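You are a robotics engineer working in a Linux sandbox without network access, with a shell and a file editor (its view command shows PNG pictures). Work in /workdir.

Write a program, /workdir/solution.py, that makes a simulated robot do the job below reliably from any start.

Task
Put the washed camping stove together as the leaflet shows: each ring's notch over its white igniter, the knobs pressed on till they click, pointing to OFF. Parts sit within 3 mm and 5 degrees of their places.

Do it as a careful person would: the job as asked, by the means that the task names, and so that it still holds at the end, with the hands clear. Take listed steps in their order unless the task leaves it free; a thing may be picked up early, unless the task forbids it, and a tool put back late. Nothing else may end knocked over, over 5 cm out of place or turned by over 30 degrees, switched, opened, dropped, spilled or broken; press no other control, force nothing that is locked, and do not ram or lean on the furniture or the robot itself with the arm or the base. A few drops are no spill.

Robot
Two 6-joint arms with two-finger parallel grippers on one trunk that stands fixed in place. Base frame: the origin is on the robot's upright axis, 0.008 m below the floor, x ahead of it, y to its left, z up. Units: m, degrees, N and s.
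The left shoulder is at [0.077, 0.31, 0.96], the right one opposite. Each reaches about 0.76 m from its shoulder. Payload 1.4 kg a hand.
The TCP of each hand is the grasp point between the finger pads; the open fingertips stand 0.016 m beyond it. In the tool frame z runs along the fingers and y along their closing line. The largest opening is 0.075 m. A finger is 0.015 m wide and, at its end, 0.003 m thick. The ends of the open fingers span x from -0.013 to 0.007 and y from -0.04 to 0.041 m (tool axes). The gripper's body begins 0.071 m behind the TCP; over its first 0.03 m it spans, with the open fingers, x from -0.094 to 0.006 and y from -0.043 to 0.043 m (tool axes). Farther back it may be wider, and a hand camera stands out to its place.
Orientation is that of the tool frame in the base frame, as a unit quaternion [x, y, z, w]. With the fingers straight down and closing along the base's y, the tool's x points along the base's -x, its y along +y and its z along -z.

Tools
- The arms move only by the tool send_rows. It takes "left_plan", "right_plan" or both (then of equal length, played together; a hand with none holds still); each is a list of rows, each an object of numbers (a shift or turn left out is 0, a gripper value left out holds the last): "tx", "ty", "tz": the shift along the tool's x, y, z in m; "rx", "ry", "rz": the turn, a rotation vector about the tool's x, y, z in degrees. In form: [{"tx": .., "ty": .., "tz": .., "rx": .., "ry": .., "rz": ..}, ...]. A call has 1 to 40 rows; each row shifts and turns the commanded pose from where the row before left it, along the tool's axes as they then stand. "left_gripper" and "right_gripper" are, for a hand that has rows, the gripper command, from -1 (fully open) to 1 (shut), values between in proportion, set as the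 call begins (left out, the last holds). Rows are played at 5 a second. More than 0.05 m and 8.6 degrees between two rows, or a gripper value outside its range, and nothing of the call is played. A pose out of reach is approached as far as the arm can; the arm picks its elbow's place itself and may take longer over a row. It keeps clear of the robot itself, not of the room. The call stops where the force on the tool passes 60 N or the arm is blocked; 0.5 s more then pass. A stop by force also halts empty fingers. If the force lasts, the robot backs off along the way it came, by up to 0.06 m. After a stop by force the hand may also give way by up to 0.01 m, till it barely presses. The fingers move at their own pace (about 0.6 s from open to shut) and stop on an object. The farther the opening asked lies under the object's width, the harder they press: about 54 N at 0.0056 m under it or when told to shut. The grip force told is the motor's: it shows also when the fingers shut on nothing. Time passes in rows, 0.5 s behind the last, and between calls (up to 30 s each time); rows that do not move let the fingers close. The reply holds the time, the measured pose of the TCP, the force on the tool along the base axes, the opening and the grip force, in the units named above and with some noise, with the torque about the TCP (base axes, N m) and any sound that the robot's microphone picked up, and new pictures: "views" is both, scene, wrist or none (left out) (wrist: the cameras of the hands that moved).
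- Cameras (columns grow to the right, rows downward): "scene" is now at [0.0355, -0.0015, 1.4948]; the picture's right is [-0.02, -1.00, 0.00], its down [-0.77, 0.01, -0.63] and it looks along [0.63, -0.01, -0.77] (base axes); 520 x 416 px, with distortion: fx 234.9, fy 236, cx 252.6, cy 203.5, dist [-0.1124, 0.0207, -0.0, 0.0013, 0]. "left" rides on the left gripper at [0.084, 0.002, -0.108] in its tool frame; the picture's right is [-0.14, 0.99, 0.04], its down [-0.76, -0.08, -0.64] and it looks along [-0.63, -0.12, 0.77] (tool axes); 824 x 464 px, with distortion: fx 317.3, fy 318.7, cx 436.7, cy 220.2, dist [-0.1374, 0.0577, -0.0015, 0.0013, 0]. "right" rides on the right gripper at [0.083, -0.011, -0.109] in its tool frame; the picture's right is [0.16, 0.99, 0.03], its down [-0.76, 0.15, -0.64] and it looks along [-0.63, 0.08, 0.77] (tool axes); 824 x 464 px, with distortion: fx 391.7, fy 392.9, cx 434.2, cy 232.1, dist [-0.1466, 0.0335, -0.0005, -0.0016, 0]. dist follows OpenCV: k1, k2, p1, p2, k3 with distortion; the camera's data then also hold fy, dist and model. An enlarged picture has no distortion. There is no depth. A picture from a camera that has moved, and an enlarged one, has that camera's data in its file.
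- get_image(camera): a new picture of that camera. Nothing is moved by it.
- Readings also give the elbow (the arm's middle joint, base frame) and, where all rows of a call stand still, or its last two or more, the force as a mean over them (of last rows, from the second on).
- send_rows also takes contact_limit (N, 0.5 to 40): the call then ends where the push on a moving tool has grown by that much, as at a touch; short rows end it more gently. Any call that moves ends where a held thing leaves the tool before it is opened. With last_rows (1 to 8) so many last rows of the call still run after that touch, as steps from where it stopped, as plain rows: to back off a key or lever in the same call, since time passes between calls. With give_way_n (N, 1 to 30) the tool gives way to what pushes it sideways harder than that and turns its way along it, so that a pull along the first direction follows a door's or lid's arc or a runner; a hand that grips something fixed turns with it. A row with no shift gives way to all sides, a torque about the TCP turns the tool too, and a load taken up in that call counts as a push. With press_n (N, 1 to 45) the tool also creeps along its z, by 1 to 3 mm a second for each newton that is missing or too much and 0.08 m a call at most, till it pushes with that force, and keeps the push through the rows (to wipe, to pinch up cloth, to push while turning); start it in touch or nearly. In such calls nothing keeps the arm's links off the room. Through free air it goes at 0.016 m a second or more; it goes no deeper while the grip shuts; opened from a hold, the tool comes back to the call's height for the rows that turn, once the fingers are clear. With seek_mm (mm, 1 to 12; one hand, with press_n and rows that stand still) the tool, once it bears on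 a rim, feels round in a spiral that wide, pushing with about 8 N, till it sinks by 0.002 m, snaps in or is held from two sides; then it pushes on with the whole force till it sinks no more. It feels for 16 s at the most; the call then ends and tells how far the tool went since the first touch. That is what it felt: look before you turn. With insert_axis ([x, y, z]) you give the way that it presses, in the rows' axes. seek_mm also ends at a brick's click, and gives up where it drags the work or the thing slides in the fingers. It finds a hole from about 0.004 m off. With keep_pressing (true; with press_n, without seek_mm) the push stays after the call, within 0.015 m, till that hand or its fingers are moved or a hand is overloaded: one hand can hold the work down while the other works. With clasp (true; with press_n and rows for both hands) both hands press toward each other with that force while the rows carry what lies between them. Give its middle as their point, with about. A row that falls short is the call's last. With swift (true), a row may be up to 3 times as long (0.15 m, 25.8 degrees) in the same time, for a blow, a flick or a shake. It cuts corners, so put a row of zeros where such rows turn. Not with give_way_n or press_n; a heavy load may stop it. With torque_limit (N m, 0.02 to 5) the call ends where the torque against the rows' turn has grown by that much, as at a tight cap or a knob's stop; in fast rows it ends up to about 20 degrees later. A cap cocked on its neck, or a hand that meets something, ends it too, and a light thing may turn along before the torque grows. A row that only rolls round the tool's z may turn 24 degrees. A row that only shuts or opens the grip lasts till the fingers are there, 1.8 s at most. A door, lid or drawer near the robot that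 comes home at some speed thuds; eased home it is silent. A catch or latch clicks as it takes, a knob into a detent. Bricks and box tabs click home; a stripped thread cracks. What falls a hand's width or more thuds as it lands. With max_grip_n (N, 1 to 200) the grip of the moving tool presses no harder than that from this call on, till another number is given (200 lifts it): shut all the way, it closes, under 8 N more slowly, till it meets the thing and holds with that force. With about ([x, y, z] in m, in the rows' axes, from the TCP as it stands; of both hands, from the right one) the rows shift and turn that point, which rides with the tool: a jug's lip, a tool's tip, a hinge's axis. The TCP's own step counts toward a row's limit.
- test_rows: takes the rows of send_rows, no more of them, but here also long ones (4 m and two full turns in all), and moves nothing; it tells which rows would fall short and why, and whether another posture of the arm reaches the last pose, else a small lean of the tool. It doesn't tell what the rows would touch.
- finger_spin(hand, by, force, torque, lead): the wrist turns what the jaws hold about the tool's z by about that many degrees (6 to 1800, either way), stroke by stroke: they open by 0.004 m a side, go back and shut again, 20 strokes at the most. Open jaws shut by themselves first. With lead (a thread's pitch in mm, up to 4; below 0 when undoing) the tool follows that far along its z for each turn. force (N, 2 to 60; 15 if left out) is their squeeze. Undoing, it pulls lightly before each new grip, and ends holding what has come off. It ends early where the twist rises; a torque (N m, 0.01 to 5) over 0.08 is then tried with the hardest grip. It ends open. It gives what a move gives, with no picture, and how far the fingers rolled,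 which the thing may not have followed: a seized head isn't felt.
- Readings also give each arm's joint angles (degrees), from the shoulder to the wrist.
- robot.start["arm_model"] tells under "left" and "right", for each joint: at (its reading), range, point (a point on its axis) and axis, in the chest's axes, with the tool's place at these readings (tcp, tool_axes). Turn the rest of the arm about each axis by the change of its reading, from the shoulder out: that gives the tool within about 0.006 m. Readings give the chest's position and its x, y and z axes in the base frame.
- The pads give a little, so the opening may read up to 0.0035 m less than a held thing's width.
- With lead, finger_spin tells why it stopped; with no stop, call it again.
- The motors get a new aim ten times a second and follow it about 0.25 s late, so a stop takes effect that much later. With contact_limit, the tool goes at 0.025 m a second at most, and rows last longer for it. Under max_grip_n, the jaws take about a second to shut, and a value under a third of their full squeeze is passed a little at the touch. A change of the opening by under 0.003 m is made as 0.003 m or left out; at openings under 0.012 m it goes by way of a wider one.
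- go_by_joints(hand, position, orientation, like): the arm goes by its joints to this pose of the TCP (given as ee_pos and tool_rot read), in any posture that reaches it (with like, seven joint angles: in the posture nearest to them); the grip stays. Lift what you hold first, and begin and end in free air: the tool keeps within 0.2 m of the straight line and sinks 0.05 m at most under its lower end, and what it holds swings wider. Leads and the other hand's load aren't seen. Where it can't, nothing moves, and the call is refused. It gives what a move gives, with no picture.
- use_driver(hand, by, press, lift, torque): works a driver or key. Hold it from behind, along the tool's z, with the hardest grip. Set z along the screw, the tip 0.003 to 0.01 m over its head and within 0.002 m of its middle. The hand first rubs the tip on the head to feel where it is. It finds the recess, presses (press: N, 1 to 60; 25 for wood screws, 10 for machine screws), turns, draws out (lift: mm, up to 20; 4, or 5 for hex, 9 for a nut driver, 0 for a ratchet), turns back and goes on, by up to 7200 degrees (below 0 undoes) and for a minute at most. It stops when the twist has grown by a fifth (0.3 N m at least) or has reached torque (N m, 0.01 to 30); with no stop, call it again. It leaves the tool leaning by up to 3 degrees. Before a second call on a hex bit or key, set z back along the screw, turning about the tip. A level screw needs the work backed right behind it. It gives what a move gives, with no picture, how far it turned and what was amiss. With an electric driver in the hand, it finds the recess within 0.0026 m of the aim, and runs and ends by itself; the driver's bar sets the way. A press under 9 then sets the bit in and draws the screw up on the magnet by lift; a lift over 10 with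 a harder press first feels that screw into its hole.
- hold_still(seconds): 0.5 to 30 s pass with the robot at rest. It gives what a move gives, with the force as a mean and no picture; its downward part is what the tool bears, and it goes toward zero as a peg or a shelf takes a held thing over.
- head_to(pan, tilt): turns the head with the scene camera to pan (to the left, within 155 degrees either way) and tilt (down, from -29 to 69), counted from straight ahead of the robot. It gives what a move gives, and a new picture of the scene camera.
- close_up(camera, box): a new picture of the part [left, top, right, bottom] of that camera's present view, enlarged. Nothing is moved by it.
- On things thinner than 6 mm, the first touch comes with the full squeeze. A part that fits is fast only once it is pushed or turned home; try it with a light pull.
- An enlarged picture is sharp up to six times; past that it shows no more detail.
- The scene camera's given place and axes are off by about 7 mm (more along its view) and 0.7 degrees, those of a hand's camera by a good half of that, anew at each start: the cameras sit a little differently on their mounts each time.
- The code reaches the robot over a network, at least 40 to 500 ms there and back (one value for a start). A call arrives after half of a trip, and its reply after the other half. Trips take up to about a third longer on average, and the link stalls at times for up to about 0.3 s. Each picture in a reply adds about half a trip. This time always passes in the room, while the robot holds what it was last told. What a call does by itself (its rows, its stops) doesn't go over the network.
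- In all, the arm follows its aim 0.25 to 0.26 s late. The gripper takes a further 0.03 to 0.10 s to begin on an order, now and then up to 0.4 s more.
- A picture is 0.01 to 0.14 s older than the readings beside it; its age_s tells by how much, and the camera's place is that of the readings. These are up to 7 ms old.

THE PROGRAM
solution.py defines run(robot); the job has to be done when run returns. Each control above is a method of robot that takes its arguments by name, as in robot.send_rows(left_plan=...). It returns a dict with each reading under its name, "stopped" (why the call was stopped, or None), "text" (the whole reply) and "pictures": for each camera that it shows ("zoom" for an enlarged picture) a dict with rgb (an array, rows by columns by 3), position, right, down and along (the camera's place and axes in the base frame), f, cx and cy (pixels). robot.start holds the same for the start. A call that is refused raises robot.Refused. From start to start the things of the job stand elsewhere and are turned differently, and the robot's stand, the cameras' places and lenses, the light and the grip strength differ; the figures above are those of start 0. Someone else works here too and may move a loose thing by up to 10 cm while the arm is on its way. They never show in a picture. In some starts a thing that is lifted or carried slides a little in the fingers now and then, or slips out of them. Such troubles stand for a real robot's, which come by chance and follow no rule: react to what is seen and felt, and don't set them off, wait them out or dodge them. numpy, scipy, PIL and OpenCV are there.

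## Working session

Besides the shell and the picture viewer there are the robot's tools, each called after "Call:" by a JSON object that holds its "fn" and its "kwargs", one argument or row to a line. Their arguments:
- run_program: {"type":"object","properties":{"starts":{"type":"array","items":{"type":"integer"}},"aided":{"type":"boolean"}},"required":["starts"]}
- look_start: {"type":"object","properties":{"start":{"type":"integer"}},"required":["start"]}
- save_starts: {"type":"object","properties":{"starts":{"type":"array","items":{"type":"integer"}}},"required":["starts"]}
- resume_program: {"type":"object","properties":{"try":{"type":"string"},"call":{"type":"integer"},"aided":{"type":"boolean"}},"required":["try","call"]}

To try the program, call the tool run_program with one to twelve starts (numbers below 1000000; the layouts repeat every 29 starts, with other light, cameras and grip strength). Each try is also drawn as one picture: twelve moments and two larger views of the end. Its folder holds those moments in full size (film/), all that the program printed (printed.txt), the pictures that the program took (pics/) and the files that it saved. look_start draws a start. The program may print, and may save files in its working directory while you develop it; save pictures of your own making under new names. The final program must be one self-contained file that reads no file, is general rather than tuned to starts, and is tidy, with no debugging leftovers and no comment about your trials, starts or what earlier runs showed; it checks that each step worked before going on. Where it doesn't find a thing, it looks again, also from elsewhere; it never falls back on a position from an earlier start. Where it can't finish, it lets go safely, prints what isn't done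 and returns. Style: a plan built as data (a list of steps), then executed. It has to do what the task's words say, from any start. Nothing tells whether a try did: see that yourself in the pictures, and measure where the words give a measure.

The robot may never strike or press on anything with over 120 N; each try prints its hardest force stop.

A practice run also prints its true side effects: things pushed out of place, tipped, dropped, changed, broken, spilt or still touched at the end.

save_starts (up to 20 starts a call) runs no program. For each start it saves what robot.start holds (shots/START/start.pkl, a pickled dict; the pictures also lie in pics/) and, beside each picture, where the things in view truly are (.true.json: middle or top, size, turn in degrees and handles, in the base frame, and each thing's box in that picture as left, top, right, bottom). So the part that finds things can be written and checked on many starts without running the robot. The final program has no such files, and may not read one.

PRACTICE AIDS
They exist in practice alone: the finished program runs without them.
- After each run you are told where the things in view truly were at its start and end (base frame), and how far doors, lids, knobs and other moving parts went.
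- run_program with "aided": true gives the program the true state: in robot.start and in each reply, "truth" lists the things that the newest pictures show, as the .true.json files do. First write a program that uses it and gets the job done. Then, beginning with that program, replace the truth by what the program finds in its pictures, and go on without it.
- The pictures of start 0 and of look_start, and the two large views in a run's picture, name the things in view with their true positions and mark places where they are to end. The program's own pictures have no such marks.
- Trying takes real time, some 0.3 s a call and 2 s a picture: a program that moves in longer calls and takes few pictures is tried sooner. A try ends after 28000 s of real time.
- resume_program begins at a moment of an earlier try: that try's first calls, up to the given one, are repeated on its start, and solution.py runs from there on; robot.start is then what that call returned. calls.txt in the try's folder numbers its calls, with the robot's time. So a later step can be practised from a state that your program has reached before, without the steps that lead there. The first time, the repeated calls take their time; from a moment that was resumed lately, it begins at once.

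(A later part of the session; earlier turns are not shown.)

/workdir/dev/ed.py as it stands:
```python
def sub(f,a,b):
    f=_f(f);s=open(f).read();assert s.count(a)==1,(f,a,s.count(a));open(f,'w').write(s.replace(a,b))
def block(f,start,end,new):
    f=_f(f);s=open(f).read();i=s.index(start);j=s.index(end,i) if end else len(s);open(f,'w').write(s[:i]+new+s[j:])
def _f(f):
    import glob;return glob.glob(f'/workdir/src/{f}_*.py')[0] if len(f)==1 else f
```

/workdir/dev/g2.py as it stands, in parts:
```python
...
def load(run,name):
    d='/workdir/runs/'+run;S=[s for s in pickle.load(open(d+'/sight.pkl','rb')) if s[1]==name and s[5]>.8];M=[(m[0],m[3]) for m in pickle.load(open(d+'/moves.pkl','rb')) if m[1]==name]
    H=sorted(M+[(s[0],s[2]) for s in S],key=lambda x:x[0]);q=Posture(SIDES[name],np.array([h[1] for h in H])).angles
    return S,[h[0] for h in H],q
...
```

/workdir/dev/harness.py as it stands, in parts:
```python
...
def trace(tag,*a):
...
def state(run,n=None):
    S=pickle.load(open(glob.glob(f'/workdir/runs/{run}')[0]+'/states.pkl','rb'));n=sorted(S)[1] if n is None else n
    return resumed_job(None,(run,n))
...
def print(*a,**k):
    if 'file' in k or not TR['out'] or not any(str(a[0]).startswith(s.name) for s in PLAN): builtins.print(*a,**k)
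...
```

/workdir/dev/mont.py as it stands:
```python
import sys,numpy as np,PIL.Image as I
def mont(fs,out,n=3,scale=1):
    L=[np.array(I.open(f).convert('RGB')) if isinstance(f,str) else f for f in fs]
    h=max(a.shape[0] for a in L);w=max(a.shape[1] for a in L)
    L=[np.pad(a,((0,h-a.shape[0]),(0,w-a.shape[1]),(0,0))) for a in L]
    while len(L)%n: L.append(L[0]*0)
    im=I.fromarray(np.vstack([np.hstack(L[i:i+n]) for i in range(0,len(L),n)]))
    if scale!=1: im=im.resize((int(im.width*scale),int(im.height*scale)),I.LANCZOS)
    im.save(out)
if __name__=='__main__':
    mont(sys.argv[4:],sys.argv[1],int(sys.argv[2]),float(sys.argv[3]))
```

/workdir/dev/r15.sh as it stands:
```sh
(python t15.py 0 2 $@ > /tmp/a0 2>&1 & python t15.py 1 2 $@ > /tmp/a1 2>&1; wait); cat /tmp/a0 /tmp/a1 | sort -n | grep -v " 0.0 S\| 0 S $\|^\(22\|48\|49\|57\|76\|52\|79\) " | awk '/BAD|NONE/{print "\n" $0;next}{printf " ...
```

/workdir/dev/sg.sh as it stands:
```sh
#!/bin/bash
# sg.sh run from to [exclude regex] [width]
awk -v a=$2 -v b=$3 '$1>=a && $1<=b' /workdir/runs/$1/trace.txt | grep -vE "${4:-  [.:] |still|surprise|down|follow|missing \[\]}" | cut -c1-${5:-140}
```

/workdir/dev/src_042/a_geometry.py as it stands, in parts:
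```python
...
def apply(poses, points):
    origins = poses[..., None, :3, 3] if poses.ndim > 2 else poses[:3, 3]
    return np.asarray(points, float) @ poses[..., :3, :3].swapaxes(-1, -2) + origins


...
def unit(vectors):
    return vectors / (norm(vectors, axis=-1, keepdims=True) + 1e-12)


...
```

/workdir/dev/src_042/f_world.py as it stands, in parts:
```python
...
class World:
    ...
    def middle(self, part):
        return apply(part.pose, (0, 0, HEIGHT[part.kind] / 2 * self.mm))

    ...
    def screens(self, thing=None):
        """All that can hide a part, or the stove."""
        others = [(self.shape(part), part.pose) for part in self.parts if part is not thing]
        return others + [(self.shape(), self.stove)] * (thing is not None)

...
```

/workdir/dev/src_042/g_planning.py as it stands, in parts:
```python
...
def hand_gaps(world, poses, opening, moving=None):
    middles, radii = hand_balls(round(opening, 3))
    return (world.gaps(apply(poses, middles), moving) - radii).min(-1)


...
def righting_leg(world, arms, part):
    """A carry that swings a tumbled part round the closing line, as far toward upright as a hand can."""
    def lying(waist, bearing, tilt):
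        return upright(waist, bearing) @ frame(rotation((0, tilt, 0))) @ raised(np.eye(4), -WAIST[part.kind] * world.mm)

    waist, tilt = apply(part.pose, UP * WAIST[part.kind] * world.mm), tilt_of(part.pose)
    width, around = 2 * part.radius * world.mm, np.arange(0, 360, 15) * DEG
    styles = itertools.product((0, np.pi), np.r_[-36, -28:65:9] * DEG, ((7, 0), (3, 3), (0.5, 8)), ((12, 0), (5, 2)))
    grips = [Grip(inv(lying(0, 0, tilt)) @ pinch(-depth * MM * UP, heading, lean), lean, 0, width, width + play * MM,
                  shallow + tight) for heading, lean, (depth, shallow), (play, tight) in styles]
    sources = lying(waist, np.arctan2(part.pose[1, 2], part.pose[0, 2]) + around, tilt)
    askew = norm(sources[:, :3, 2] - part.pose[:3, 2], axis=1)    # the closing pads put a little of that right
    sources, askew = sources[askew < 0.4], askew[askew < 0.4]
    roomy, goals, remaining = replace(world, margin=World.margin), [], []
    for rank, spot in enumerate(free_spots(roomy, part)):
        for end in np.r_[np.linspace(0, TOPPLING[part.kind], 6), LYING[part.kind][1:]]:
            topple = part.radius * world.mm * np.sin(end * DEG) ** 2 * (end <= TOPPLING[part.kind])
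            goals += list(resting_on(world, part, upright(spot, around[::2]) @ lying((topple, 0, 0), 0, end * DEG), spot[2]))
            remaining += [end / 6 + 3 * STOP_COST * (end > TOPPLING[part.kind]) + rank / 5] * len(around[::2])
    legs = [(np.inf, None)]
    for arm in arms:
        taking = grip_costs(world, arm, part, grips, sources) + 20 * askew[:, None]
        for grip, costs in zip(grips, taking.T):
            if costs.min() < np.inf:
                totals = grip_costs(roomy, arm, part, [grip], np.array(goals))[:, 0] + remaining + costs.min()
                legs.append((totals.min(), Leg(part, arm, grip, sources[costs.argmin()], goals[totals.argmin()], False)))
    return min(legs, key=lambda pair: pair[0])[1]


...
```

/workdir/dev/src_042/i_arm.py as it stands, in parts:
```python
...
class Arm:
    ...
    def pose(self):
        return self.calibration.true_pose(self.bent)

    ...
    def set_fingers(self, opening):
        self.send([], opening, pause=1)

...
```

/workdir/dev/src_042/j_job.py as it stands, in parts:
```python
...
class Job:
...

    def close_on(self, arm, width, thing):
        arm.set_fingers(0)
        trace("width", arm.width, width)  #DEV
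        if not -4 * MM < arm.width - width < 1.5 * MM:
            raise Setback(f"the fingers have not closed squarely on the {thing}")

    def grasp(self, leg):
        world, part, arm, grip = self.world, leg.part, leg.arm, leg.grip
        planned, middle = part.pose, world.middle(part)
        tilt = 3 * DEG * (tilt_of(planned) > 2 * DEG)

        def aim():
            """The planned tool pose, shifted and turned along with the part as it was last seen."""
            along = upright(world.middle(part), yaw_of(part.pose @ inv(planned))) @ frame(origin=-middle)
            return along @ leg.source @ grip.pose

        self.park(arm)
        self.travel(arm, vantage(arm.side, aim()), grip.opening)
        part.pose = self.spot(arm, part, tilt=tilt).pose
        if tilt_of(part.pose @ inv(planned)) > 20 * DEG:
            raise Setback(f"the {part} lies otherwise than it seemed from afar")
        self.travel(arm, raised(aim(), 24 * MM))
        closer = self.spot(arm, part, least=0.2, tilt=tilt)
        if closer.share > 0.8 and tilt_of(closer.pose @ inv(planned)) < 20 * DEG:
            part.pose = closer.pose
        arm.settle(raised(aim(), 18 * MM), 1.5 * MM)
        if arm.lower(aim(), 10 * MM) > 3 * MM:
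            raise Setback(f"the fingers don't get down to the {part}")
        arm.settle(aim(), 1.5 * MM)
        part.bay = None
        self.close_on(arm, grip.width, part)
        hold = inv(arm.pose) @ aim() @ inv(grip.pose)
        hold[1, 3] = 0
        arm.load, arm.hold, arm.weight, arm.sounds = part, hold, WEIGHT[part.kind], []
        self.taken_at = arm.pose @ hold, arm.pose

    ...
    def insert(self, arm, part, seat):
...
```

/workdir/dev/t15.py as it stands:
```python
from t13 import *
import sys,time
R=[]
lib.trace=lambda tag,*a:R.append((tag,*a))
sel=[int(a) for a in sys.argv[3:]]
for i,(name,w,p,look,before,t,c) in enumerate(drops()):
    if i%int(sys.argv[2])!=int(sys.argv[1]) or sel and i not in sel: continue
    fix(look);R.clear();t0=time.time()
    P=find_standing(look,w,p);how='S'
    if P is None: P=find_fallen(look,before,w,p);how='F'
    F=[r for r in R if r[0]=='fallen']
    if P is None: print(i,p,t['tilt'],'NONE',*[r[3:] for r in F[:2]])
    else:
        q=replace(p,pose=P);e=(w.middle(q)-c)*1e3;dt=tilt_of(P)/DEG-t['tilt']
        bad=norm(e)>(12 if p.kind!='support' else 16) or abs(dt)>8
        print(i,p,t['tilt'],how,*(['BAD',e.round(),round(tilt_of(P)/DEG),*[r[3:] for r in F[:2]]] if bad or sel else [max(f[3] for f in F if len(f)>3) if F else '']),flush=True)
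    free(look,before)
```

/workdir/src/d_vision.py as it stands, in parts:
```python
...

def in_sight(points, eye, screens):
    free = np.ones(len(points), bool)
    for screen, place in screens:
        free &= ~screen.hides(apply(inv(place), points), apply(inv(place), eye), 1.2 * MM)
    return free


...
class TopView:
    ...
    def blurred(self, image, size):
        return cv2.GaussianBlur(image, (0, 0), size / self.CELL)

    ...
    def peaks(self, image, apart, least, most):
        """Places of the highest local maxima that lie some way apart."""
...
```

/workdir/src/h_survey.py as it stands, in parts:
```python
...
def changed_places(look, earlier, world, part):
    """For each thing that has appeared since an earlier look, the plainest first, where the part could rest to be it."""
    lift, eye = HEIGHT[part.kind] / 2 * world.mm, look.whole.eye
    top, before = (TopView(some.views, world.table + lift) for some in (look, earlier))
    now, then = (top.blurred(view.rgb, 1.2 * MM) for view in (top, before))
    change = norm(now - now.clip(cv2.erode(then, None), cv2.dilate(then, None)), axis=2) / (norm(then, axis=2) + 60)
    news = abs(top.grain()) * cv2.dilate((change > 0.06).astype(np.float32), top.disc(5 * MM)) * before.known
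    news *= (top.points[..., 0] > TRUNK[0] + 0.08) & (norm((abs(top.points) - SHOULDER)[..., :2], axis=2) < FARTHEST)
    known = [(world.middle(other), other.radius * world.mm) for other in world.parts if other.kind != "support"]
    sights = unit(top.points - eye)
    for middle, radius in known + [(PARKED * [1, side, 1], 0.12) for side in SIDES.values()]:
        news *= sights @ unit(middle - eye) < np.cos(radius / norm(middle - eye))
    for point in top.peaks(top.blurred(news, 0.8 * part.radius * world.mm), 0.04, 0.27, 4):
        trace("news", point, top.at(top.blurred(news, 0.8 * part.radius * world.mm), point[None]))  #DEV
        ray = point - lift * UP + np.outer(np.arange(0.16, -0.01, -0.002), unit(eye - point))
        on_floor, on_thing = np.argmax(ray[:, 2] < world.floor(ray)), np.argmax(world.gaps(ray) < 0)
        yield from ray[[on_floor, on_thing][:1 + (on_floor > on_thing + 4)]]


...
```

```bash
cd /workdir && dev/sg.sh 043_start23 145 151 "still\|lead" 230; echo ...; dev/sg.sh 043_start23 246 256 "still\|lead" 200;  ls runs/043_start23/film | head -20; sed -n 147,151p runs/043_start23/calls.txt | cut -c1-200
```

```text
145 lead small ring [ 0.22 -0.65  0.76] [sh 0.16 q 0.08 n 18]
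146 lead small ring [0.62 0.06 0.81] [sh 0.26 q 0.17 n 23]
146 lead small ring [ 0.59 -0.08  0.81] [sh 0.26 q 0.12 n 23]
146 lead small ring [ 0.57 -0.23  0.81] [sh 0.26 q 0.11 n 22]
146 news [ 0.43 -0.17  0.77] [0.74]
146 fallen small ring [ 0.43 -0.17  0.76] 0.76/75/49 0.72/16/53 0.72/27/44 0.47/18/54 0.57/30/91
146   : support [0.71 0.24 0.76] None truth-est [-1.3  0.7  0. ] yaw -0.0 tilt 0/0.0
146   : support [ 0.67 -0.41  0.76] None truth-est [-1.5  0.6  0.1] yaw -0.1 tilt 0/0.2
146   : support [0.47 0.32 0.76] None truth-est [-0.7  0.5  0.3] yaw 0.3 tilt 0/0.1
146   : small cap [ 0.38 -0.32  0.76] None truth-est [-2.1  0.9  0.9] yaw 0.0 tilt 0/0.3
146   : medium cap [ 0.4  -0.03  0.76] None truth-est [-1.5  0.7  0.9] yaw 0.0 tilt 0/0.2
146   : large cap [0.39 0.11 0.76] None truth-est [-1.9  0.5  1. ] yaw 0.0 tilt 0/0.3
146   : knob [0.39 0.23 0.76] None truth-est [-0.9  0.1  0.3] yaw 1.3 tilt 0/0.0
146   : knob [ 0.37 -0.42  0.76] None truth-est [-1.7  0.8  0.3] yaw -1.2 tilt 0/0.0
146   : knob [0.55 0.18 0.76] None truth-est [-1.7  0.8  0.2] yaw -2.4 tilt 0/0.0
146   : large ring [ 0.55 -0.38  0.76] None truth-est [-1.4  0.7  0.3] yaw -0.3 tilt 0/0.3
146   : medium ring [ 0.36 -0.08  0.76] None truth-est [-1.1  0.1  0.2] yaw -0.4 tilt 0/0.1
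146   : small ring [ 0.42 -0.15  0.76] None truth-est [-0.2  0.3 -0.4] yaw -70.2 tilt 48/48.6
146 missing []
146 margin -0.003
146 leg small ring 1 right lean 4 w 35.4 open 40 head 180 from [ 0.43 -0.16] to [0.38 0.03] last False
147   . R 25 lag (-1.3 1.5 -0.9 -0.1 0.1 0.4) F [ 1. -1.  0.] w 0.04 {'right_gripper': -0.07779860713621911}  
148 stove R [sh 0.95 q 0.83 n 261] (-0.7 -0.4 0.4 -0.1 -0.1 -0.1)
148 spot small ring [sh 0.93 q 1.00 n 93] moved (1.7 -0.2 -1.2 -2.3 -1.3 -1.8) truth-est [-1.4  0.   0.7] yaw -69.4 tilt 48/47.3
149   . R 6 lag (-1.6 1.1 -18.5 3.0 -5.4 -0.3) F [-2. -0.  3.] w 0.04  stopped in row 5 (right hand): the force on the tool passed its limit at 60 N (the readings are from after the stop); the commanded pose is now the measured on
149 SETBACK the right arm stopped in row 5 (right hand): the force on the tool passed its limit at 60 N (the readings are from after the stop); the commanded pose is now the measured one
150   . R 1 lag (0.0 0.0 0.0 0.1 0.0 0.0) F [-2. -1.  2.] w 0.04   
151   . R 1 lag (2.0 -3.1 -0.3 -0.4 -0.1 -0.6) F [-0.  1.  0.] w 0.0481 {'right_gripper': -0.28}  
...
246 lead large ring [ 0.61 -0.35  0.76] [sh 0.95 q 0.80 n 111]
246 lead small ring [ 0.42 -0.16  0.76] [sh 0.39 q 0.23 n 36]
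247 lead small ring [0.18 0.68 0.76] [sh 0.14 q 0.09 n 14]
248 lead small ring [0.62 0.06 0.81] [sh 0.23 q 0.17 n 19]
248 lead small ring [ 0.59 -0.08  0.81] [sh 0.24 q 0.13 n 21]
248 lead small ring [ 0.57 -0.23  0.81] [sh 0.26 q 0.13 n 24]
248 news [ 0.43 -0.17  0.77] [0.74]
248 fallen small ring [ 0.43 -0.17  0.76] 0.75/76/51 0.55/22/120 0.70/21/60 0.43/13/60 0.55/50/76
248 news [ 0.57 -0.36  0.77] [0.33]
248 fallen small ring [ 0.57 -0.36  0.76] 0.32/34/47 0.31/31/49 0.28/29/47 0.32/44/16 0.34/35/30
248   : support [0.71 0.24 0.76] None truth-est [-1.2  0.7 -0. ] yaw -0.0 tilt 0/0.0
248   : support [ 0.67 -0.41  0.76] None truth-est [-1.9  0.1  0.2] yaw -0.1 tilt 0/0.2
248   : support [0.47 0.32 0.76] None truth-est [-0.7  0.4  0.4] yaw 0.3 tilt 0/0.1
248   : small cap [ 0.38 -0.32  0.76] None truth-est [-2.2  1.   1. ] yaw 0.0 tilt 0/0.4
248   : medium cap [ 0.4  -0.03  0.76] None truth-est [-1.5  0.7  1.1] yaw 0.0 tilt 0/0.4
248   : large cap [0.39 0.11 0.76] None truth-est [-2.   0.5  1.2] yaw 0.0 tilt 0/0.5
248   : knob [0.39 0.23 0.76] None truth-est [-1.   0.1  0.3] yaw 1.2 tilt 0/0.0
248   : knob [ 0.37 -0.42  0.76] None truth-est [-1.7  0.8  0.4] yaw -1.5 tilt 0/0.1
248   : knob [0.55 0.18 0.76] None truth-est [-1.7  0.8  0.3] yaw -2.4 tilt 0/0.1
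248   : medium ring [ 0.36 -0.08  0.76] None truth-est [-1.2  0.1  0.4] yaw -0.4 tilt 0/0.2
248   : large ring [ 0.61 -0.35  0.76] None truth-est [-1.   1.   0.2] yaw 0.5 tilt 0/0.1
248   : small ring [ 0.42 -0.15  0.77] None truth-est [ 0.3 -0.7 -1.6] yaw -54.2 tilt 48/51.1
248 missing []
248 margin -0.006
248 leg small ring 1 right lean 2 w 35.4 open 40 head 180 from [ 0.43 -0.15] to [0.38 0.03] last False
249   . R 24 lag (-2.0 2.8 3.6 0.1 -0.7 0.1) F [-1.  0.  1.] w 0.04 {'right_gripper': -0.07779860713621911}  
250 stove R [sh 0.94 q 0.85 n 237] (-0.4 -0.6 0.6 -0.1 -0.1 -0.1)
250 spot small ring [sh 0.92 q 1.09 n 88] moved (1.4 -3.7 -1.4 -5.6 0.8 -8.1) truth-est [-0.2  1.6 -1.1] yaw -47.2 tilt 48/46.0
251   . R 7 lag (-20.5 -4.0 -17.6 -0.9 5.3 -0.9) F [0. 1. 3.] w 0.04   
252 spot small ring [sh 0.95 q 0.98 n 98] moved (0.7 2.5 -0.3 2.7 0.6 5.8) truth-est [-1.7 -0.  -0.5] yaw -52.1 tilt 48/47.9
253   . R 3 lag (-34.0 -8.5 -26.5 -2.0 8.8 -0.8) F [1. 1. 4.] w 0.04   
253 SETBACK something holds the right hand back
254   . R 3 lag (-3.9 -2.4 -0.7 -0.3 0.8 -0.4) F [-1. -0.  1.] w 0.04   
255   . R 1 lag (-4.6 -2.0 -0.9 -0.4 1.1 -0.6) F [-1.  0.  2.] w 0.0481 {'right_gripper': -0.28}  
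256   . R 6 lag (2.3 0.6 9.5 0.2 -1.1 0.0) F [ 0.  0. -0.] w 0.0481   
00_0s.png
01_36s.png
02_86s.png
03_141s.png
04_194s.png
05_258s.png
06_360s.png
07_459s.png
08_600s.png
09_665s.png
10_719s.png
11_755s.png
147 246.4 s send_rows
148 246.4 s get_image
149 248.2 s send_rows
150 248.9 s send_rows
151 249.9 s send_rows
```

View /workdir/runs/043_start23/film.png

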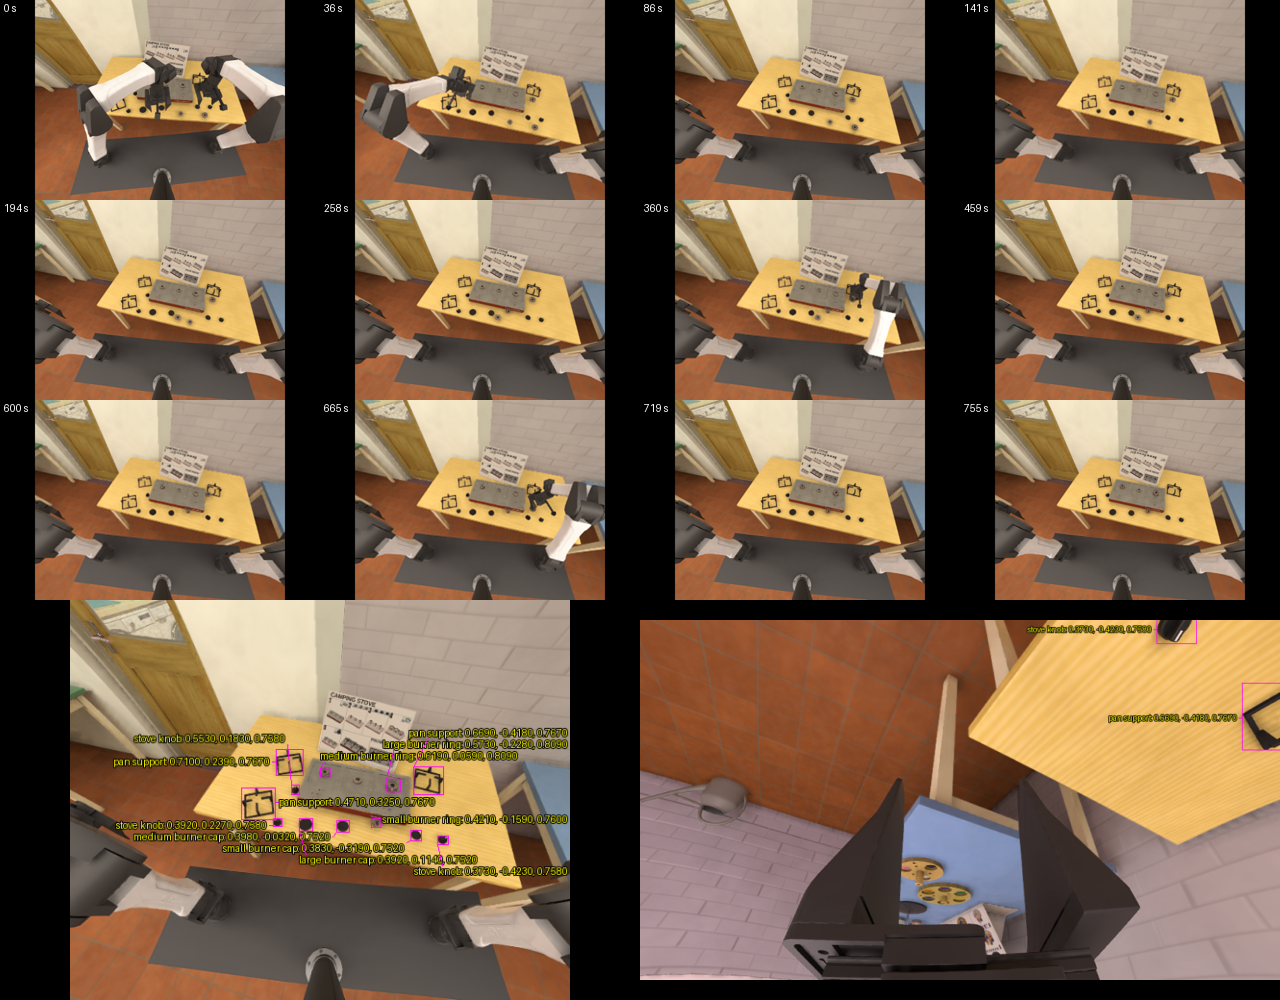

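```bash
cd /workdir && cat src/e_kinematics.py
```

```text
# ---------------------------------------------------------------- kinematics

SIDES = {"left": 1, "right": -1}
SHOULDER, SHOULDER_OUT = np.array([0.06, 0.3, 0.96]), 0.02
PARKED = np.array([0.145, 0.535, 1.02])    # where the left hand waits
TRUNK = np.array([0.15, 0.4, 0.88])    # a top corner of the block that bears the shoulders
UPPER_ARM, FOREARM, FOREARM_BEND, WRIST_LINK = 0.264, np.hypot(0.245, 0.06), np.arctan2(0.06, 0.245), 0.074
WRIST = np.array([-0.044, 0.0, -0.1663])
JOINT_LIMITS = np.array([[-110, -80, 34, -86, -82, -113], [110, 110, 160, 86, 82, 113]]) * DEG
STIFFNESS = np.array([80, 80, 80, 10, 10, 10])    # of the joints, in N m a radian
BACKLASH = 0.11 * DEG    # of the shoulder's gear, either way
MOST_GIVE = 0.218        # a tool that stays much farther from its command counts as blocked
FARTHEST = 0.78          # that the fingertips get from a shoulder's axis
FINGERTIPS = np.array([0, 0, 0.015])
FLEX = 0.05              # of the links, as a share of the joints' give


def tool_pose(origin, yaw, lean):
    """Fingers pointing down, swung by lean toward the heading yaw, with a level closing line."""
    return upright(origin, yaw) @ frame(rotation((0, np.pi - lean, 0)))


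class Posture:
    """An arm's joint angles, axes and pivots for any array of tool poses."""

    def __init__(self, side, poses):
        self.poses = poses
        shoulder = SHOULDER * [1, side, 1]
        wrist = poses[..., :3, 3] + poses[..., :3, :3] @ WRIST
        out = unit((wrist - shoulder) * [1, 1, 0])
        across, fingers = np.cross(UP, out), poses[..., :3, 2]
        link = unit(fingers - dot(fingers, across)[..., None] * across)
        root, end = shoulder + SHOULDER_OUT * out, wrist - WRIST_LINK * link
        span = end - root
        bend = np.arccos(np.clip((dot(span, span) - UPPER_ARM ** 2 - FOREARM ** 2) / (2 * UPPER_ARM * FOREARM), -1, 1))
        lift = (np.arctan2(dot(span, out), span[..., 2])
                - np.arctan2(FOREARM * np.sin(bend), UPPER_ARM + FOREARM * np.cos(bend)))
        elbow = root + UPPER_ARM * (np.sin(lift)[..., None] * out + np.cos(lift)[..., None] * UP)
        self.angles = np.stack([
            np.arctan2(out[..., 1], out[..., 0]), lift, bend + FOREARM_BEND,
            wrapped(np.arctan2(dot(link, out), link[..., 2]) - lift - bend - FOREARM_BEND),
            np.arcsin(dot(fingers, across)),
            np.arctan2(dot(poses[..., :3, 0], across), dot(poses[..., :3, 1], across))], -1)
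        self.axes = np.stack([UP + 0 * out, across, across, across, np.cross(link, across), fingers], -2)
        self.pivots = np.stack([shoulder + 0 * out, root, elbow, end, wrist, wrist], -2)
        self.leeway = np.minimum(self.angles - JOINT_LIMITS[0], JOINT_LIMITS[1] - self.angles).min(-1)

    def straining(self, force, point=FINGERTIPS):
        """The commands under which the soft joints, in these postures, exert a force at a point of the tool."""
        levers = apply(self.poses, [point]) - self.pivots
        strains = dot(np.cross(levers, force), self.axes) / STIFFNESS
        moves = frame(rotation(self.axes * strains[..., None]), self.pivots) @ frame(origin=-self.pivots)
        return functools.reduce(np.matmul, np.moveaxis(moves, -3, 0)) @ self.poses

    def give(self, force):
        return norm((self.straining(force) - self.poses)[..., :3, 3], axis=-1)

    def error_terms(self):
        """How each unknown of a Calibration shifts and turns the tool: one row of six for each."""
        tcp, axes = self.poses[..., None, :3, 3], self.poses[..., :3, :3].swapaxes(-1, -2)
        eye = np.broadcast_to(np.eye(3), axes.shape)
        joints = np.concatenate([np.cross(self.axes, tcp - self.pivots), self.axes], -1)
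        weight = self.pivots[..., 5:, :] + 0.06 * axes[..., 2:, :]
        sag = -joints * np.cross(self.axes, weight - self.pivots)[..., 2:]
        base = np.block([[eye, 0 * eye], [np.cross(eye, tcp - self.pivots[..., :1, :]), eye]])
        tool = np.block([[axes, 0 * eye], [0 * eye, axes]])
        return np.concatenate([joints, base[..., :3, :], joints, sag, base, tool], -2)


class Calibration:
    """A Kalman filter for how far an arm's tool truly lies from its reading.

    Its unknowns are passing errors (joints, position) that fade as the arm moves on, and lasting
    ones: joint offsets, sag under gravity, and the mountings of the arm and of the tool.
    """

    SPREAD = np.r_[[0.001] * 6, [0.0006] * 3, [0.007] * 3, [0.04] * 3, [0.02] * 3, [0.12] * 3,
                   [0.012] * 3, [0.018] * 3, [0.0006] * 3, [0.003] * 3]
    PASSING = np.arange(len(SPREAD)) < 9

    def __init__(self, side):
        self.side = side
        self.errors = np.zeros(len(self.SPREAD))
        self.doubt = np.diag(self.SPREAD ** 2)
        self.measured_at, self.learnt = np.eye(4), (self.errors, self.doubt)

    def correction(self, readings):
        return self.errors @ Posture(self.side, readings).error_terms()

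    def true_pose(self, reading):
        return nudged(reading, self.correction(reading))

    def reading_for(self, poses):
        readings = poses
        for _ in range(3):
            readings = nudged(poses, -self.correction(readings))
        return readings

    def fade(self, reading):
        errors, doubt = self.learnt
        keep = np.where(self.PASSING, np.exp(-distance(self.measured_at, reading) / 0.15), 1)
        self.errors = errors * keep
        self.doubt = doubt * np.outer(keep, keep) + np.diag((1 - keep ** 2) * self.SPREAD ** 2)

    def learn(self, reading, seen, noise):
        """Take in one measured tool pose, an unlikely one as a passing error; returns how unlikely it was."""
        terms = Posture(self.side, reading).error_terms()
        miss = offset(reading, seen) - self.correction(reading)
        surprise = miss @ inv(terms.T @ self.doubt @ terms + noise) @ miss
        self.doubt = self.doubt + np.diag(self.PASSING * self.SPREAD ** 2) * max(surprise - 20, 0) / 10
        scatter = terms.T @ self.doubt @ terms + noise
        gain = self.doubt @ terms @ inv(scatter)
        self.errors = self.errors + gain @ miss
        self.doubt = self.doubt - gain @ scatter @ gain.T
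        self.measured_at, self.learnt = reading, (self.errors, self.doubt)
        return surprise
```

```bash
cd /workdir/dev && cat harness.py | head -120; cat > /tmp/q.py <<'E'
import sys;sys.path.insert(0,'/workdir/dev')
from lib import *
np.set_printoptions(precision=3,suppress=True,linewidth=160)
run='043_start23';L=pickle.load(open(f'/workdir/runs/{run}/log.pkl','rb'))
for n in (147,149,249,251,253):
    j=state(run,n);a=j.arms[1];w=j.world
    r=L[n-1][2];print(n,L[n-1][0],r.get('right_joint angles'),(apply(inv(w.stove),a.pose[:3,3])/w.mm).round(),'z',a.pose[:3,2],'x',a.pose[:3,0],hand_gaps(w,a.pose,.04))
print(L[148][1]); print(L[148][2]['text'][:600])
E
python /tmp/q.py
```

```text
# exec'd after the sources: tracing, recording, replay
import traceback
TR=dict(out=None,truth={},n=0,job=None,moves=[],states={},looks=[],dir='.',pics=True,W=None)
def fmt(v):
    if isinstance(v,Fit): return f'[sh {v.share:.2f} q {v.quality:.2f} n {v.count}]'
    if isinstance(v,np.ndarray) and v.shape==(6,): return '('+' '.join(f'{x:.1f}' for x in show(v))+')'
    if isinstance(v,(float,np.floating)): return f'{v:.4g}'
    if isinstance(v,Arm): return v.name[0].upper()
    if isinstance(v,Leg): return f'{v.arm.name} lean {np.arccos(-v.grip.pose[2,2])/DEG:.0f} w {v.grip.width*1e3:.1f} open {v.grip.opening*1e3:.0f} head {np.arctan2(-v.grip.pose[0,1],v.grip.pose[1,1])/DEG:.0f} from {v.source[:2,3]} to {v.goal[:2,3]} last {v.last}'
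    return str(v)
def say(*a): print(TR['n'],*map(fmt,a),file=TR['out'],flush=True)
def vs_truth(w,part,pose):
    if TR['W'] is None: return ''
    P=TR['W']@inv(w.stove)@pose;c=apply(P,[0,0,HEIGHT[part.kind]/2*w.mm])
    T=[t for t in TR['truth'] if t['name'].split()[-1]==part.kind]
    if not T: return ''
    t=min(T,key=lambda t:norm(t['centre']-c))
    return f"truth-est {((t['centre']-c)*1e3).round(1)} yaw {wrapped(t['yaw']-yaw_of(P)/DEG,360/SYMMETRY[part.kind]) if part.kind!='cap' else 0:.1f} tilt {t['tilt']}/{tilt_of(P)/DEG:.1f}"
def snap(tag,view,items,screens):
    if TR['pics']: cv2.imwrite(f"{TR['dir']}/o{TR['n']:03d}_{tag}.jpg",overlay(view,items,screens=screens)[...,::-1])
def bare(k):
    o=Look.__new__(Look);o.whole,*o.tiles=[copy.copy(v) for v in k.views]
    for v in o.views: v.cache={}
    return o
def keep_state(tag=''):
    j=TR['job'];strip=lambda o:{k:(v if k!='tidy_look' else bare(v) if v and tag=='SETBACK' else None) for k,v in o.__dict__.items() if k not in('robot','views','details','arms','head')}
    TR['states'][TR['n']]=pickle.dumps((strip(j),strip(j.head),[strip(a) for a in j.arms],TR['W'],TR.get('s')))
def resumed_job(robot,at=None):
    d,n=at or open('/workdir/dev/resume.txt').read().split();S=pickle.load(open(glob.glob(f'/workdir/runs/{d}')[0]+'/states.pkl','rb'))
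    a,b,c,TR['W'],TR['s']=pickle.loads(S[int(n)])
    def mk(C,d,**k): o=C.__new__(C);o.__dict__.update(d,**k);return o
    TR['job']=mk(Job,a,head=mk(Head,b,robot=robot,views=[],details=[]),arms=[mk(Arm,x,robot=robot) for x in c]);return TR['job']
def trace(tag,*a):
    if tag in('leg','survey','SETBACK','scale'): keep_state(tag)
    if tag=='send':
        arm,n,opt,r=a;TR['moves'].append((TR['n'],arm.name,arm.command,arm.reading,str(arm.load),arm.force,list(opt)))
        snd=[l for l in r['text'].splitlines() if 'sound' in l.lower() or 'hear' in l.lower()]
        say('  .',arm,n,'lag',offset(arm.reading,arm.command),'F',arm.force.round(0),'w',arm.width,opt or '',r['stopped'] or '',snd or '')
    elif tag=='stove':
        say(tag,*a[:3])
        if a[1].share<.8 or TR.get('all'): snap(tag,a[3][0],[(TR['job'].world.shape(),a[1].pose)],a[4])
    elif tag=='scale':
        say(tag,a[0].world.scale,TR.get('s'))
    elif tag=='survey':
        w=a[0].world
        for p in w.parts: say('  :',str(p),p.pose[:3,3],p.bay,vs_truth(w,p,p.pose))
        say('missing',[str(p) for p in a[0].missing])
    elif tag in('spot','hold'):
        job,arm,part,r,views=a;w=job.world
        say(tag,str(part),r,'moved',offset(part.pose if tag=='spot' else arm.pose@arm.hold,r.pose),vs_truth(w,part,r.pose))
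        snap(tag,views[-1],[(w.shape(part),r.pose)],[arm.fingers()])
        TR['looks'].append(dict(n=TR['n'],tag=tag,kind=part.kind,size=part.size,view={k:v for k,v in views[-1].__dict__.items() if k not in('rgb','cache')},pose=r.pose,guess=part.pose,truth=TR['truth'],W=TR['W'],stove=w.stove,scale=w.scale,sizes=w.sizes,tool=arm.pose,width=arm.width,parts=[(p.kind,p.size,p.pose,p.bay) for p in w.parts if p is not part]))
    else: say(tag,*a)
def heed(o):
    if o.get('truth'):
        TR['truth']=o['truth'];W,s=true_stove(o['truth'])
        if W is not None and TR['W'] is None: TR['W'],TR['s']=W,s
class Rec:
    def __init__(s,r): s.r=r;s.start=r.start;s.Refused=r.Refused;s.log=[('start',{},r.start)];heed(r.start)
    def __getattr__(s,n):
        def g(**k):
            TR['n']+=1;o=getattr(s.r,n)(**k);heed(o)
            s.log.append((n,k,{**o,'pictures':{c:{a:b for a,b in p.items() if a!='rgb'} for c,p in o.get('pictures',{}).items()}}));return o
        return g
def pic_files(d,log):
    fs=sorted(glob.glob(d+'/pics/*.png'),key=lambda f:int(os.path.basename(f).split('_')[0]));fs=[f for f in fs if not os.path.basename(f).startswith('000_')]
    idx=[i for i,l in enumerate(log) if i and l[2].get('pictures')]
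    fs=fs[-len(idx):]
    return dict(zip(idx,fs))
class Replay:
    class Refused(Exception): pass
    def __init__(s,d,stop=10**9):
        s.d=d;s.log=pickle.load(open(d+'/log.pkl','rb'));s.start=s.log[0][2];s.stop=stop;heed(s.start)
        s.files=pic_files(d,s.log)
    def __getattr__(s,n):
        def g(**k):
            i=TR['n']+1;L=s.log
            if i>=min(len(L),s.stop): raise KeyboardInterrupt(f'replay ends at {i} {n}')
            sc=lambda j:0<j<len(L) and L[j][0]=='close_up' and L[j][1]['camera']=='scene'
            if n=='close_up' and k['camera']=='scene':
                lo=hi=i if sc(i) else i-1
                while sc(lo-1): lo-=1
                while sc(hi+1): hi+=1
                i=min(range(lo,hi+1),key=lambda j:norm(np.subtract(L[j][1]['box'],k['box'])));TR['n']=max(TR['n'],i)
            else:
                while sc(i): i+=1
                if n=='send_rows' and L[i][0]!=n: i-=1
                while n!='send_rows' and L[i][0]=='send_rows': i+=1
                if L[i][0]!=n: raise KeyboardInterrupt(f'replay ends at {i} {n}')
                TR['n']=i
            o=s.log[i][2];heed(o)
            return {**o,'pictures':{c:{**p,'rgb':np.array(PIL.Image.open(s.files[i]).convert('RGB'))} for c,p in o['pictures'].items()}}
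        return g
_init=Job.__init__
def _keep(s,r):
    if r.start['time_s']>0:
        s.__dict__=resumed_job(r).__dict__;s.upset=any(a.load for a in s.arms)
        if not hasattr(s,'tidy_look'): d,n=open('/workdir/dev/resume.txt').read().split();s.tidy_look=head_look(d,int(n),s)
    else: _init(s,r)
    TR['job']=s
Job.__init__=_keep
def dev_run(robot,main=None):
    r=Rec(robot);TR['out']=open('trace.txt','w');t=time.process_time()
    try: (main or run)(r)
    except Exception: e=traceback.format_exc();say(e);print(e[-300:])
    pickle.dump(r.log,open('log.pkl','wb'));pickle.dump(TR['moves'],open('moves.pkl','wb'));pickle.dump(TR['looks'],open('looks.pkl','wb'));pickle.dump(TR['states'],open('states.pkl','wb'));print('cpu',round(time.process_time()-t))

def looks(pattern,want=lambda l:True):
    for d in sorted(glob.glob(f'/workdir/runs/{pattern}*')):
        if not os.path.exists(d+'/looks.pkl'): continue
        F=pic_files(d,pickle.load(open(d+'/log.pkl','rb')))
        for l in pickle.load(open(d+'/looks.pkl','rb')):
            if want(l):
                v=View.__new__(View);v.__dict__=dict(l['view'],rgb=np.array(PIL.Image.open(F[l['n']]).convert('RGB')),cache={});l['view']=v;l['run']=os.path.basename(d)
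                l['world']=World(l['stove'],l['scale'],l['sizes'],[Part(*p) for p in l['parts']]);l['part']=Part(l['kind'],l['size'],l['guess']);l['fingers']=(finger_shape(round(l['width'],3)),l['tool'])
                yield l

def state(run,n=None):
    S=pickle.load(open(glob.glob(f'/workdir/runs/{run}')[0]+'/states.pkl','rb'));n=sorted(S)[1] if n is None else n
    return resumed_job(None,(run,n))Traceback (most recent call last):
  File "/tmp/q.py", line 6, in <module>
    j=state(run,n);a=j.arms[1];w=j.world
  File "/workdir/dev/harness.py", line 120, in state
    return resumed_job(None,(run,n))
  File "/workdir/dev/harness.py", line 30, in resumed_job
    a,b,c,TR['W'],TR['s']=pickle.loads(S[int(n)])
                                       ~^^^^^^^^
KeyError: 147
```

```bash
cd /workdir/dev && sed -i 's/(147,149,249,251,253)/(149,168,253,280)/' /tmp/q.py && sed -i '$d' /tmp/q.py && cat >> /tmp/q.py <<'E'
    E=apply(inv(a.pose)@w.stove,np.array([[x,-120,0] for x in range(0,200,25)])*w.mm)*1e3;print(E.round().astype(int).tolist())
E
python /tmp/q.py; grep -n "^[0-9]* margin" ../runs/0{35,34,41,43}*/trace.txt | awk '{print $3}' | sort | uniq -c
```

```text
149 get_image None [ 116. -144.   13.] z [ 0.646  0.338 -0.685] x [-0.604 -0.322 -0.729] 0.0018078659042305434
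[[-48, 73, 68], [-38, 54, 58], [-29, 36, 48], [-19, 17, 38], [-9, -2, 28], [0, -20, 18], [10, -39, 7], [19, -58, -3]]
168 send_rows [11.7, 19.3, 0.0, 146.6, -34.9, 64.4, -17.0] [ 117. -149.   10.] z [ 0.599  0.541 -0.59 ] x [-0.463 -0.367 -0.807] 0.00101875539788199
[[-51, 50, 88], [-41, 35, 73], [-30, 20, 59], [-20, 5, 44], [-10, -10, 29], [0, -25, 15], [10, -40, 0], [20, -55, -15]]
253 get_image None [ 111. -129.   16.] z [ 0.611  0.558 -0.562] x [-0.385 -0.411 -0.826] 0.0019810197417915454
[[-39, 56, 79], [-28, 42, 64], [-17, 28, 49], [-6, 14, 34], [5, 0, 19], [16, -14, 4], [27, -29, -11], [37, -43, -26]]
280 send_rows [-6.6, 52.5, 0.0, 80.4, 12.4, 84.7, -7.0] [280.  90. -24.] z [ 0.568  0.007 -0.823] x [-0.823 -0.029 -0.568] -0.008970423918938097
[[105, 292, -103], [108, 269, -105], [112, 246, -108], [116, 223, -110], [119, 200, -112], [123, 177, -114], [127, 155, -116], [130, 132, -119]]
      7 -0.003
      2 -0.006
      1 0
    248 0.003grep: ../runs/034*/trace.txt: No such file or directory
```

```bash
cd /workdir && grep -n "news\|fallen\|SETBACK\| leg \|missing\|: small ring" runs/043_start23/trace.txt | cut -d: -f2- | awk '$1>253 && $1<400' | cut -c1-170; echo; grep "news\|fallen\|SETBACK\| leg \|missing\|side" runs/043_start26/trace.txt | awk '$1>1150 && $1<1275' | cut -c1-150
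```

```text
265 news [ 0.43 -0.17  0.77] [0.74]
265 fallen small ring [ 0.43 -0.17  0.76] 0.75/16/47 0.78/81/51 0.65/21/119 0.70/18/59 0.48/14/58
265 news [ 0.57 -0.36  0.77] [0.32]
265 fallen small ring [ 0.57 -0.36  0.76] 0.30/29/44 0.37/32/30 0.27/25/52 0.42/31/133 0.31/34/14
265   : small ring [ 0.42 -0.15  0.77] None truth-est [ 0.4 -0.6 -1.6] yaw -54.9 tilt 48/50.7
265 missing []
265 leg large ring 2 right lean 34 w 50.3 open 55 head -45 from [ 0.61 -0.35] to [ 0.54 -0.38] last False
280 SETBACK something holds the right hand back
292 news [ 0.43 -0.16  0.77] [0.74]
292 fallen small ring [ 0.43 -0.16  0.76] 0.75/77/50 0.54/27/118 0.67/27/69 0.67/20/60 0.66/22/77
292 news [ 0.7  -0.47  0.77] [0.63]
292 fallen small ring [ 0.7  -0.47  0.76] 0.86/23/43 0.80/25/43 0.66/20/65 0.58/35/30 0.48/31/46
292 fallen small ring [ 0.66 -0.44  0.8 ] 0.88/42/43 0.81/46/44 0.74/60/136 0.59/45/29 0.57/52/28
292 news [ 0.61 -0.45  0.77] [0.57]
292 fallen small ring [ 0.61 -0.45  0.76] 0.85/52/65 0.66/39/48 0.57/42/50 0.66/49/133 0.52/41/56
292 fallen small ring [ 0.6  -0.44  0.77] 0.82/55/65 0.55/44/50 0.66/51/133 0.52/43/59 0.56/44/120
292 news [ 0.66 -0.35  0.77] [0.55]
292 fallen small ring [ 0.66 -0.35  0.76] 0.73/27/74 0.57/29/90 0.68/32/106 0.59/36/64 0.50/38/59
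292   : small ring [ 0.42 -0.15  0.77] None truth-est [ 0.4 -0.6 -1.6] yaw -53.6 tilt 48/50.5
292 missing []
292 leg medium ring 0 right lean 10 w 42.9 open 55 head -75 from [ 0.36 -0.08] to [ 0.36 -0.11] last False
320 leg medium ring 0 left lean 40 w 42.9 open 55 head 75 from [ 0.36 -0.11] to [0.62 0.06] last True
377 news [ 0.43 -0.16  0.77] [0.73]
377 fallen small ring [ 0.43 -0.16  0.76] 0.72/73/47 0.62/18/123 0.73/18/57 0.51/12/62 0.67/28/72
377 news [ 0.7  -0.47  0.77] [0.63]
377 fallen small ring [ 0.7  -0.47  0.76] 0.74/33/43 0.57/11/44 0.41/29/47 0.48/32/27 0.41/21/43
377 fallen small ring [ 0.66 -0.44  0.8 ] 0.94/48/43 0.81/39/43 0.76/60/136 0.55/47/29 0.54/42/26
377 news [ 0.61 -0.45  0.77] [0.56]
377 fallen small ring [ 0.61 -0.45  0.76] 0.83/48/65 0.68/44/48 0.52/38/50 0.67/48/133 0.39/36/46
377 fallen small ring [ 0.6  -0.44  0.77] 0.90/62/65 0.52/38/51 0.49/44/46 0.61/33/132 0.50/40/59
377 news [ 0.67 -0.36  0.77] [0.55]
377 fallen small ring [ 0.67 -0.36  0.76] 0.71/36/74 0.58/26/90 0.56/23/90 0.66/28/106 0.56/33/63
377 fallen small ring [ 0.66 -0.35  0.77] 0.62/37/61 0.68/31/106 0.53/29/90 0.57/34/62 0.60/31/74
377   : small ring [ 0.42 -0.15  0.76] None truth-est [ 0.1  0.3 -0.5] yaw -70.9 tilt 48/47.1
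377 missing []
377 leg small ring 1 right lean 6 w 35.4 open 40 head 180 from [ 0.43 -0.16] to [ 0.36 -0.11] last False
383 SETBACK the right arm stopped in row 2 (right hand): the force on the tool passed its limit at 67 N (the readings are from after the stop); the commanded pose is now 
396 news [ 0.43 -0.16  0.77] [0.73]
396 fallen small ring [ 0.43 -0.16  0.76] 0.75/75/51 0.71/76/46 0.57/12/58 0.54/26/122 0.69/15/57
396 news [ 0.7  -0.47  0.77] [0.63]
396 fallen small ring [ 0.7  -0.47  0.76] 0.91/53/43 0.68/24/43 0.59/42/27 0.64/22/64 0.47/29/46
396 fallen small ring [ 0.66 -0.44  0.8 ] 1.00/66/43 0.95/44/43 0.57/48/28 0.56/48/29 0.67/38/136
396 news [ 0.61 -0.45  0.77] [0.56]
396 fallen small ring [ 0.61 -0.45  0.76] 0.83/49/65 0.66/39/48 0.53/38/49 0.66/49/133 0.43/30/52
396 fallen small ring [ 0.6  -0.44  0.77] 0.88/57/65 0.54/41/50 0.64/38/132 0.58/50/118 0.39/35/45
396 news [ 0.67 -0.36  0.77] [0.54]
396 fallen small ring [ 0.67 -0.36  0.76] 0.69/29/106 0.55/26/90 0.55/23/90 0.62/27/74 0.58/35/63
396 fallen small ring [ 0.66 -0.35  0.77] 0.70/35/106 0.66/30/74 0.61/35/62 0.53/28/90 0.52/26/90
396   : small ring [ 0.68 -0.45  0.76] None truth-est [-77.5  99.5  -2.2] yaw 47.6 tilt 0/43.4
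396 missing []
396 leg large ring 2 right lean 27 w 50.3 open 62 head -45 from [ 0.61 -0.35] to [ 0.46 -0.37] last False

1152 SETBACK INJECTED knob
1168 news [0.26 0.01 0.74] [0.39]
1169 fallen knob [0.26 0.01 0.72] 0.35/29/88 0.37/18/91 0.31/19/88 0.29/15/91 0.37/20/68
1169 missing ['knob']
1169 leg knob 2 right lean 20 w 12.1 open 24 head -90 from [ 0.57 -0.17] to [ 0.44 -0.01] last False
1208 leg knob 2 left lean 27 w 12.1 open 24 head 90 from [ 0.44 -0.01] to [0.55 0.04] last True
1270 news [0.57 0.04 0.74] [0.42]
1271 fallen knob [0.53 0.04 0.78] 0.85/58/176 0.85/59/174 0.79/54/169 0.71/53/166 0.71/51/166
1271 news [0.26 0.01 0.74] [0.42]
1272 fallen knob [0.26 0.01 0.72] 0.39/35/88 0.35/30/88 0.32/20/88 0.33/17/91 0.32/15/89
1272 missing []
1272 SETBACK the knob can't be brought to its place
```

```bash
cd /workdir/dev && python - <<'E'
from ed import *
sub('d',"def in_sight(points, eye, screens):","def in_sight(points, eye, screens, margin=1.2 * MM):")
sub('d',"apply(inv(place), eye), 1.2 * MM)","apply(inv(place), eye), margin)")
block('h',"    known = [(world.middle(other)","    for point in top.peaks(top.blurred(news",'''    for hand in (PARKED * [1, side, 1] for side in SIDES.values()):
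        news *= unit(top.points - eye) @ unit(hand - eye) < np.cos(0.12 / norm(hand - eye))
    on_table = eye + (top.points[news > 0] - eye) * (eye[2] - world.table) / (eye[2] - top.height)
    news[news > 0] *= in_sight(on_table, eye, world.screens(), 4 * MM)
''')
sub('g','''    sources, askew = sources[askew < 0.4], askew[askew < 0.4]
''','')
sub('g',"+ 20 * askew[:, None]","+ (20 * askew + 100 * (askew > 0.4))[:, None]")
sub('j','''    def close_on(self, arm, width, thing):
        arm.set_fingers(0)
        trace("width", arm.width, width)  #DEV
        if not -4 * MM < arm.width - width < 1.5 * MM:''','''    def close_on(self, arm, width, thing, slack=0.0):
        arm.set_fingers(0)
        trace("width", arm.width, width)  #DEV
        if not -4 * MM - slack < arm.width - width < 1.5 * MM + slack:''')
sub('j',"        self.close_on(arm, grip.width, part)","        self.close_on(arm, grip.width, part, slack=grip.width * max(norm((leg.source - planned)[:3, 2]) - 0.4, 0) / 2)")
E
sh r15.sh | cut -c1-420 | grep "BAD\|NONE" | grep -v " 0 S"; cat p5.py | head -40
```

```text
13 small ring 90 F BAD [ -16. -346.   -6.] 3 ('0.79/50/3', '0.78/49/3', '0.75/47/2', '0.93/56/141', '0.82/58/110') ('0.77/76/92', '0.75/69/90', '0.65/68/94', '0.45/57/44', '0.50/52/85')
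20 large ring 170 NONE
47 large cap 159 S BAD [-1.  1. -6.] 180
51 small ring 49 F BAD [19. -3.  8.] 119 ('0.80/43/119', '0.64/56/48', '0.70/62/63', '0.72/44/61', '0.55/63/13')
59 support 30 NONE ('0.38/144/23', '0.37/138/24', '0.32/132/33', '0.31/132/25', '0.33/130/31')
64 knob 180 F BAD [5. 3. 7.] 4 ('0.98/53/4', '0.92/49/5', '0.83/50/37', '0.77/44/7', '0.81/60/146')
69 support 4 NONE ('0.52/178/8', '0.36/148/0', '0.36/141/1', '0.40/154/8', '0.41/151/15')
# offline: random fallen part, righting chains
from p3 import *
class K(J):
    def lose(s,p):
        t=tilt_of(p.pose)/DEG;s.o+=f'>{t:.0f} '
        if t<=TOPPLING[p.kind]+.1:
            m=s.world.middle(p)-unit(p.pose[:3,2]*[1,1,0])*p.radius*s.world.mm*np.sin(t*DEG)**2;p.pose=upright([*m[:2],s.world.floor(m)],np.random.rand()*6)
for seed in eval(sys.argv[1]):
    if seed%29==4: continue
    rng=np.random.default_rng(seed);j=make(seed,0);j.__class__=K;w=j.world;j.o=''
    kind=['ring','cap','knob'][seed%3]
    for k in KINDS[:KINDS.index(kind)]:
        for p in w.loose(k): b=w.bay_for(p);p.pose,p.bay=w.seat(k,b),b
    p=w.loose(kind)[rng.integers(3)];a,b=p.pose[:3,3],w.seat(kind,w.bay_for(p))[:3,3]
    while 1:
        c=a+(b-a)*rng.random()+rng.normal(size=3)*.03;t=rng.choice(LYING[kind])
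        P=resting_on(w,p,upright(c,rng.random()*7)@frame(rotation((0,t*DEG,0))),0);B=apply(P,p.hull*w.mm);P=raised(P,(w.floor(B)-B[:,2]).max())
        if replace(w,margin=0).gaps(apply(P,p.hull*w.mm)+UP*1e-4,p).min()>0 and overhang(w,c)<0: break
    p.pose=P;t0=time.time();n=0
    while p.bay is None and n<5:
        n+=1
        try: j.fit_part(p)
        except Setback: j.o+='!';break
    print(seed,'ok  ' if p.bay is not None else 'FAIL',p,t,(apply(inv(w.stove),c)/w.mm)[:2].round(),j.o,round(time.time()-t0),flush=True)
```

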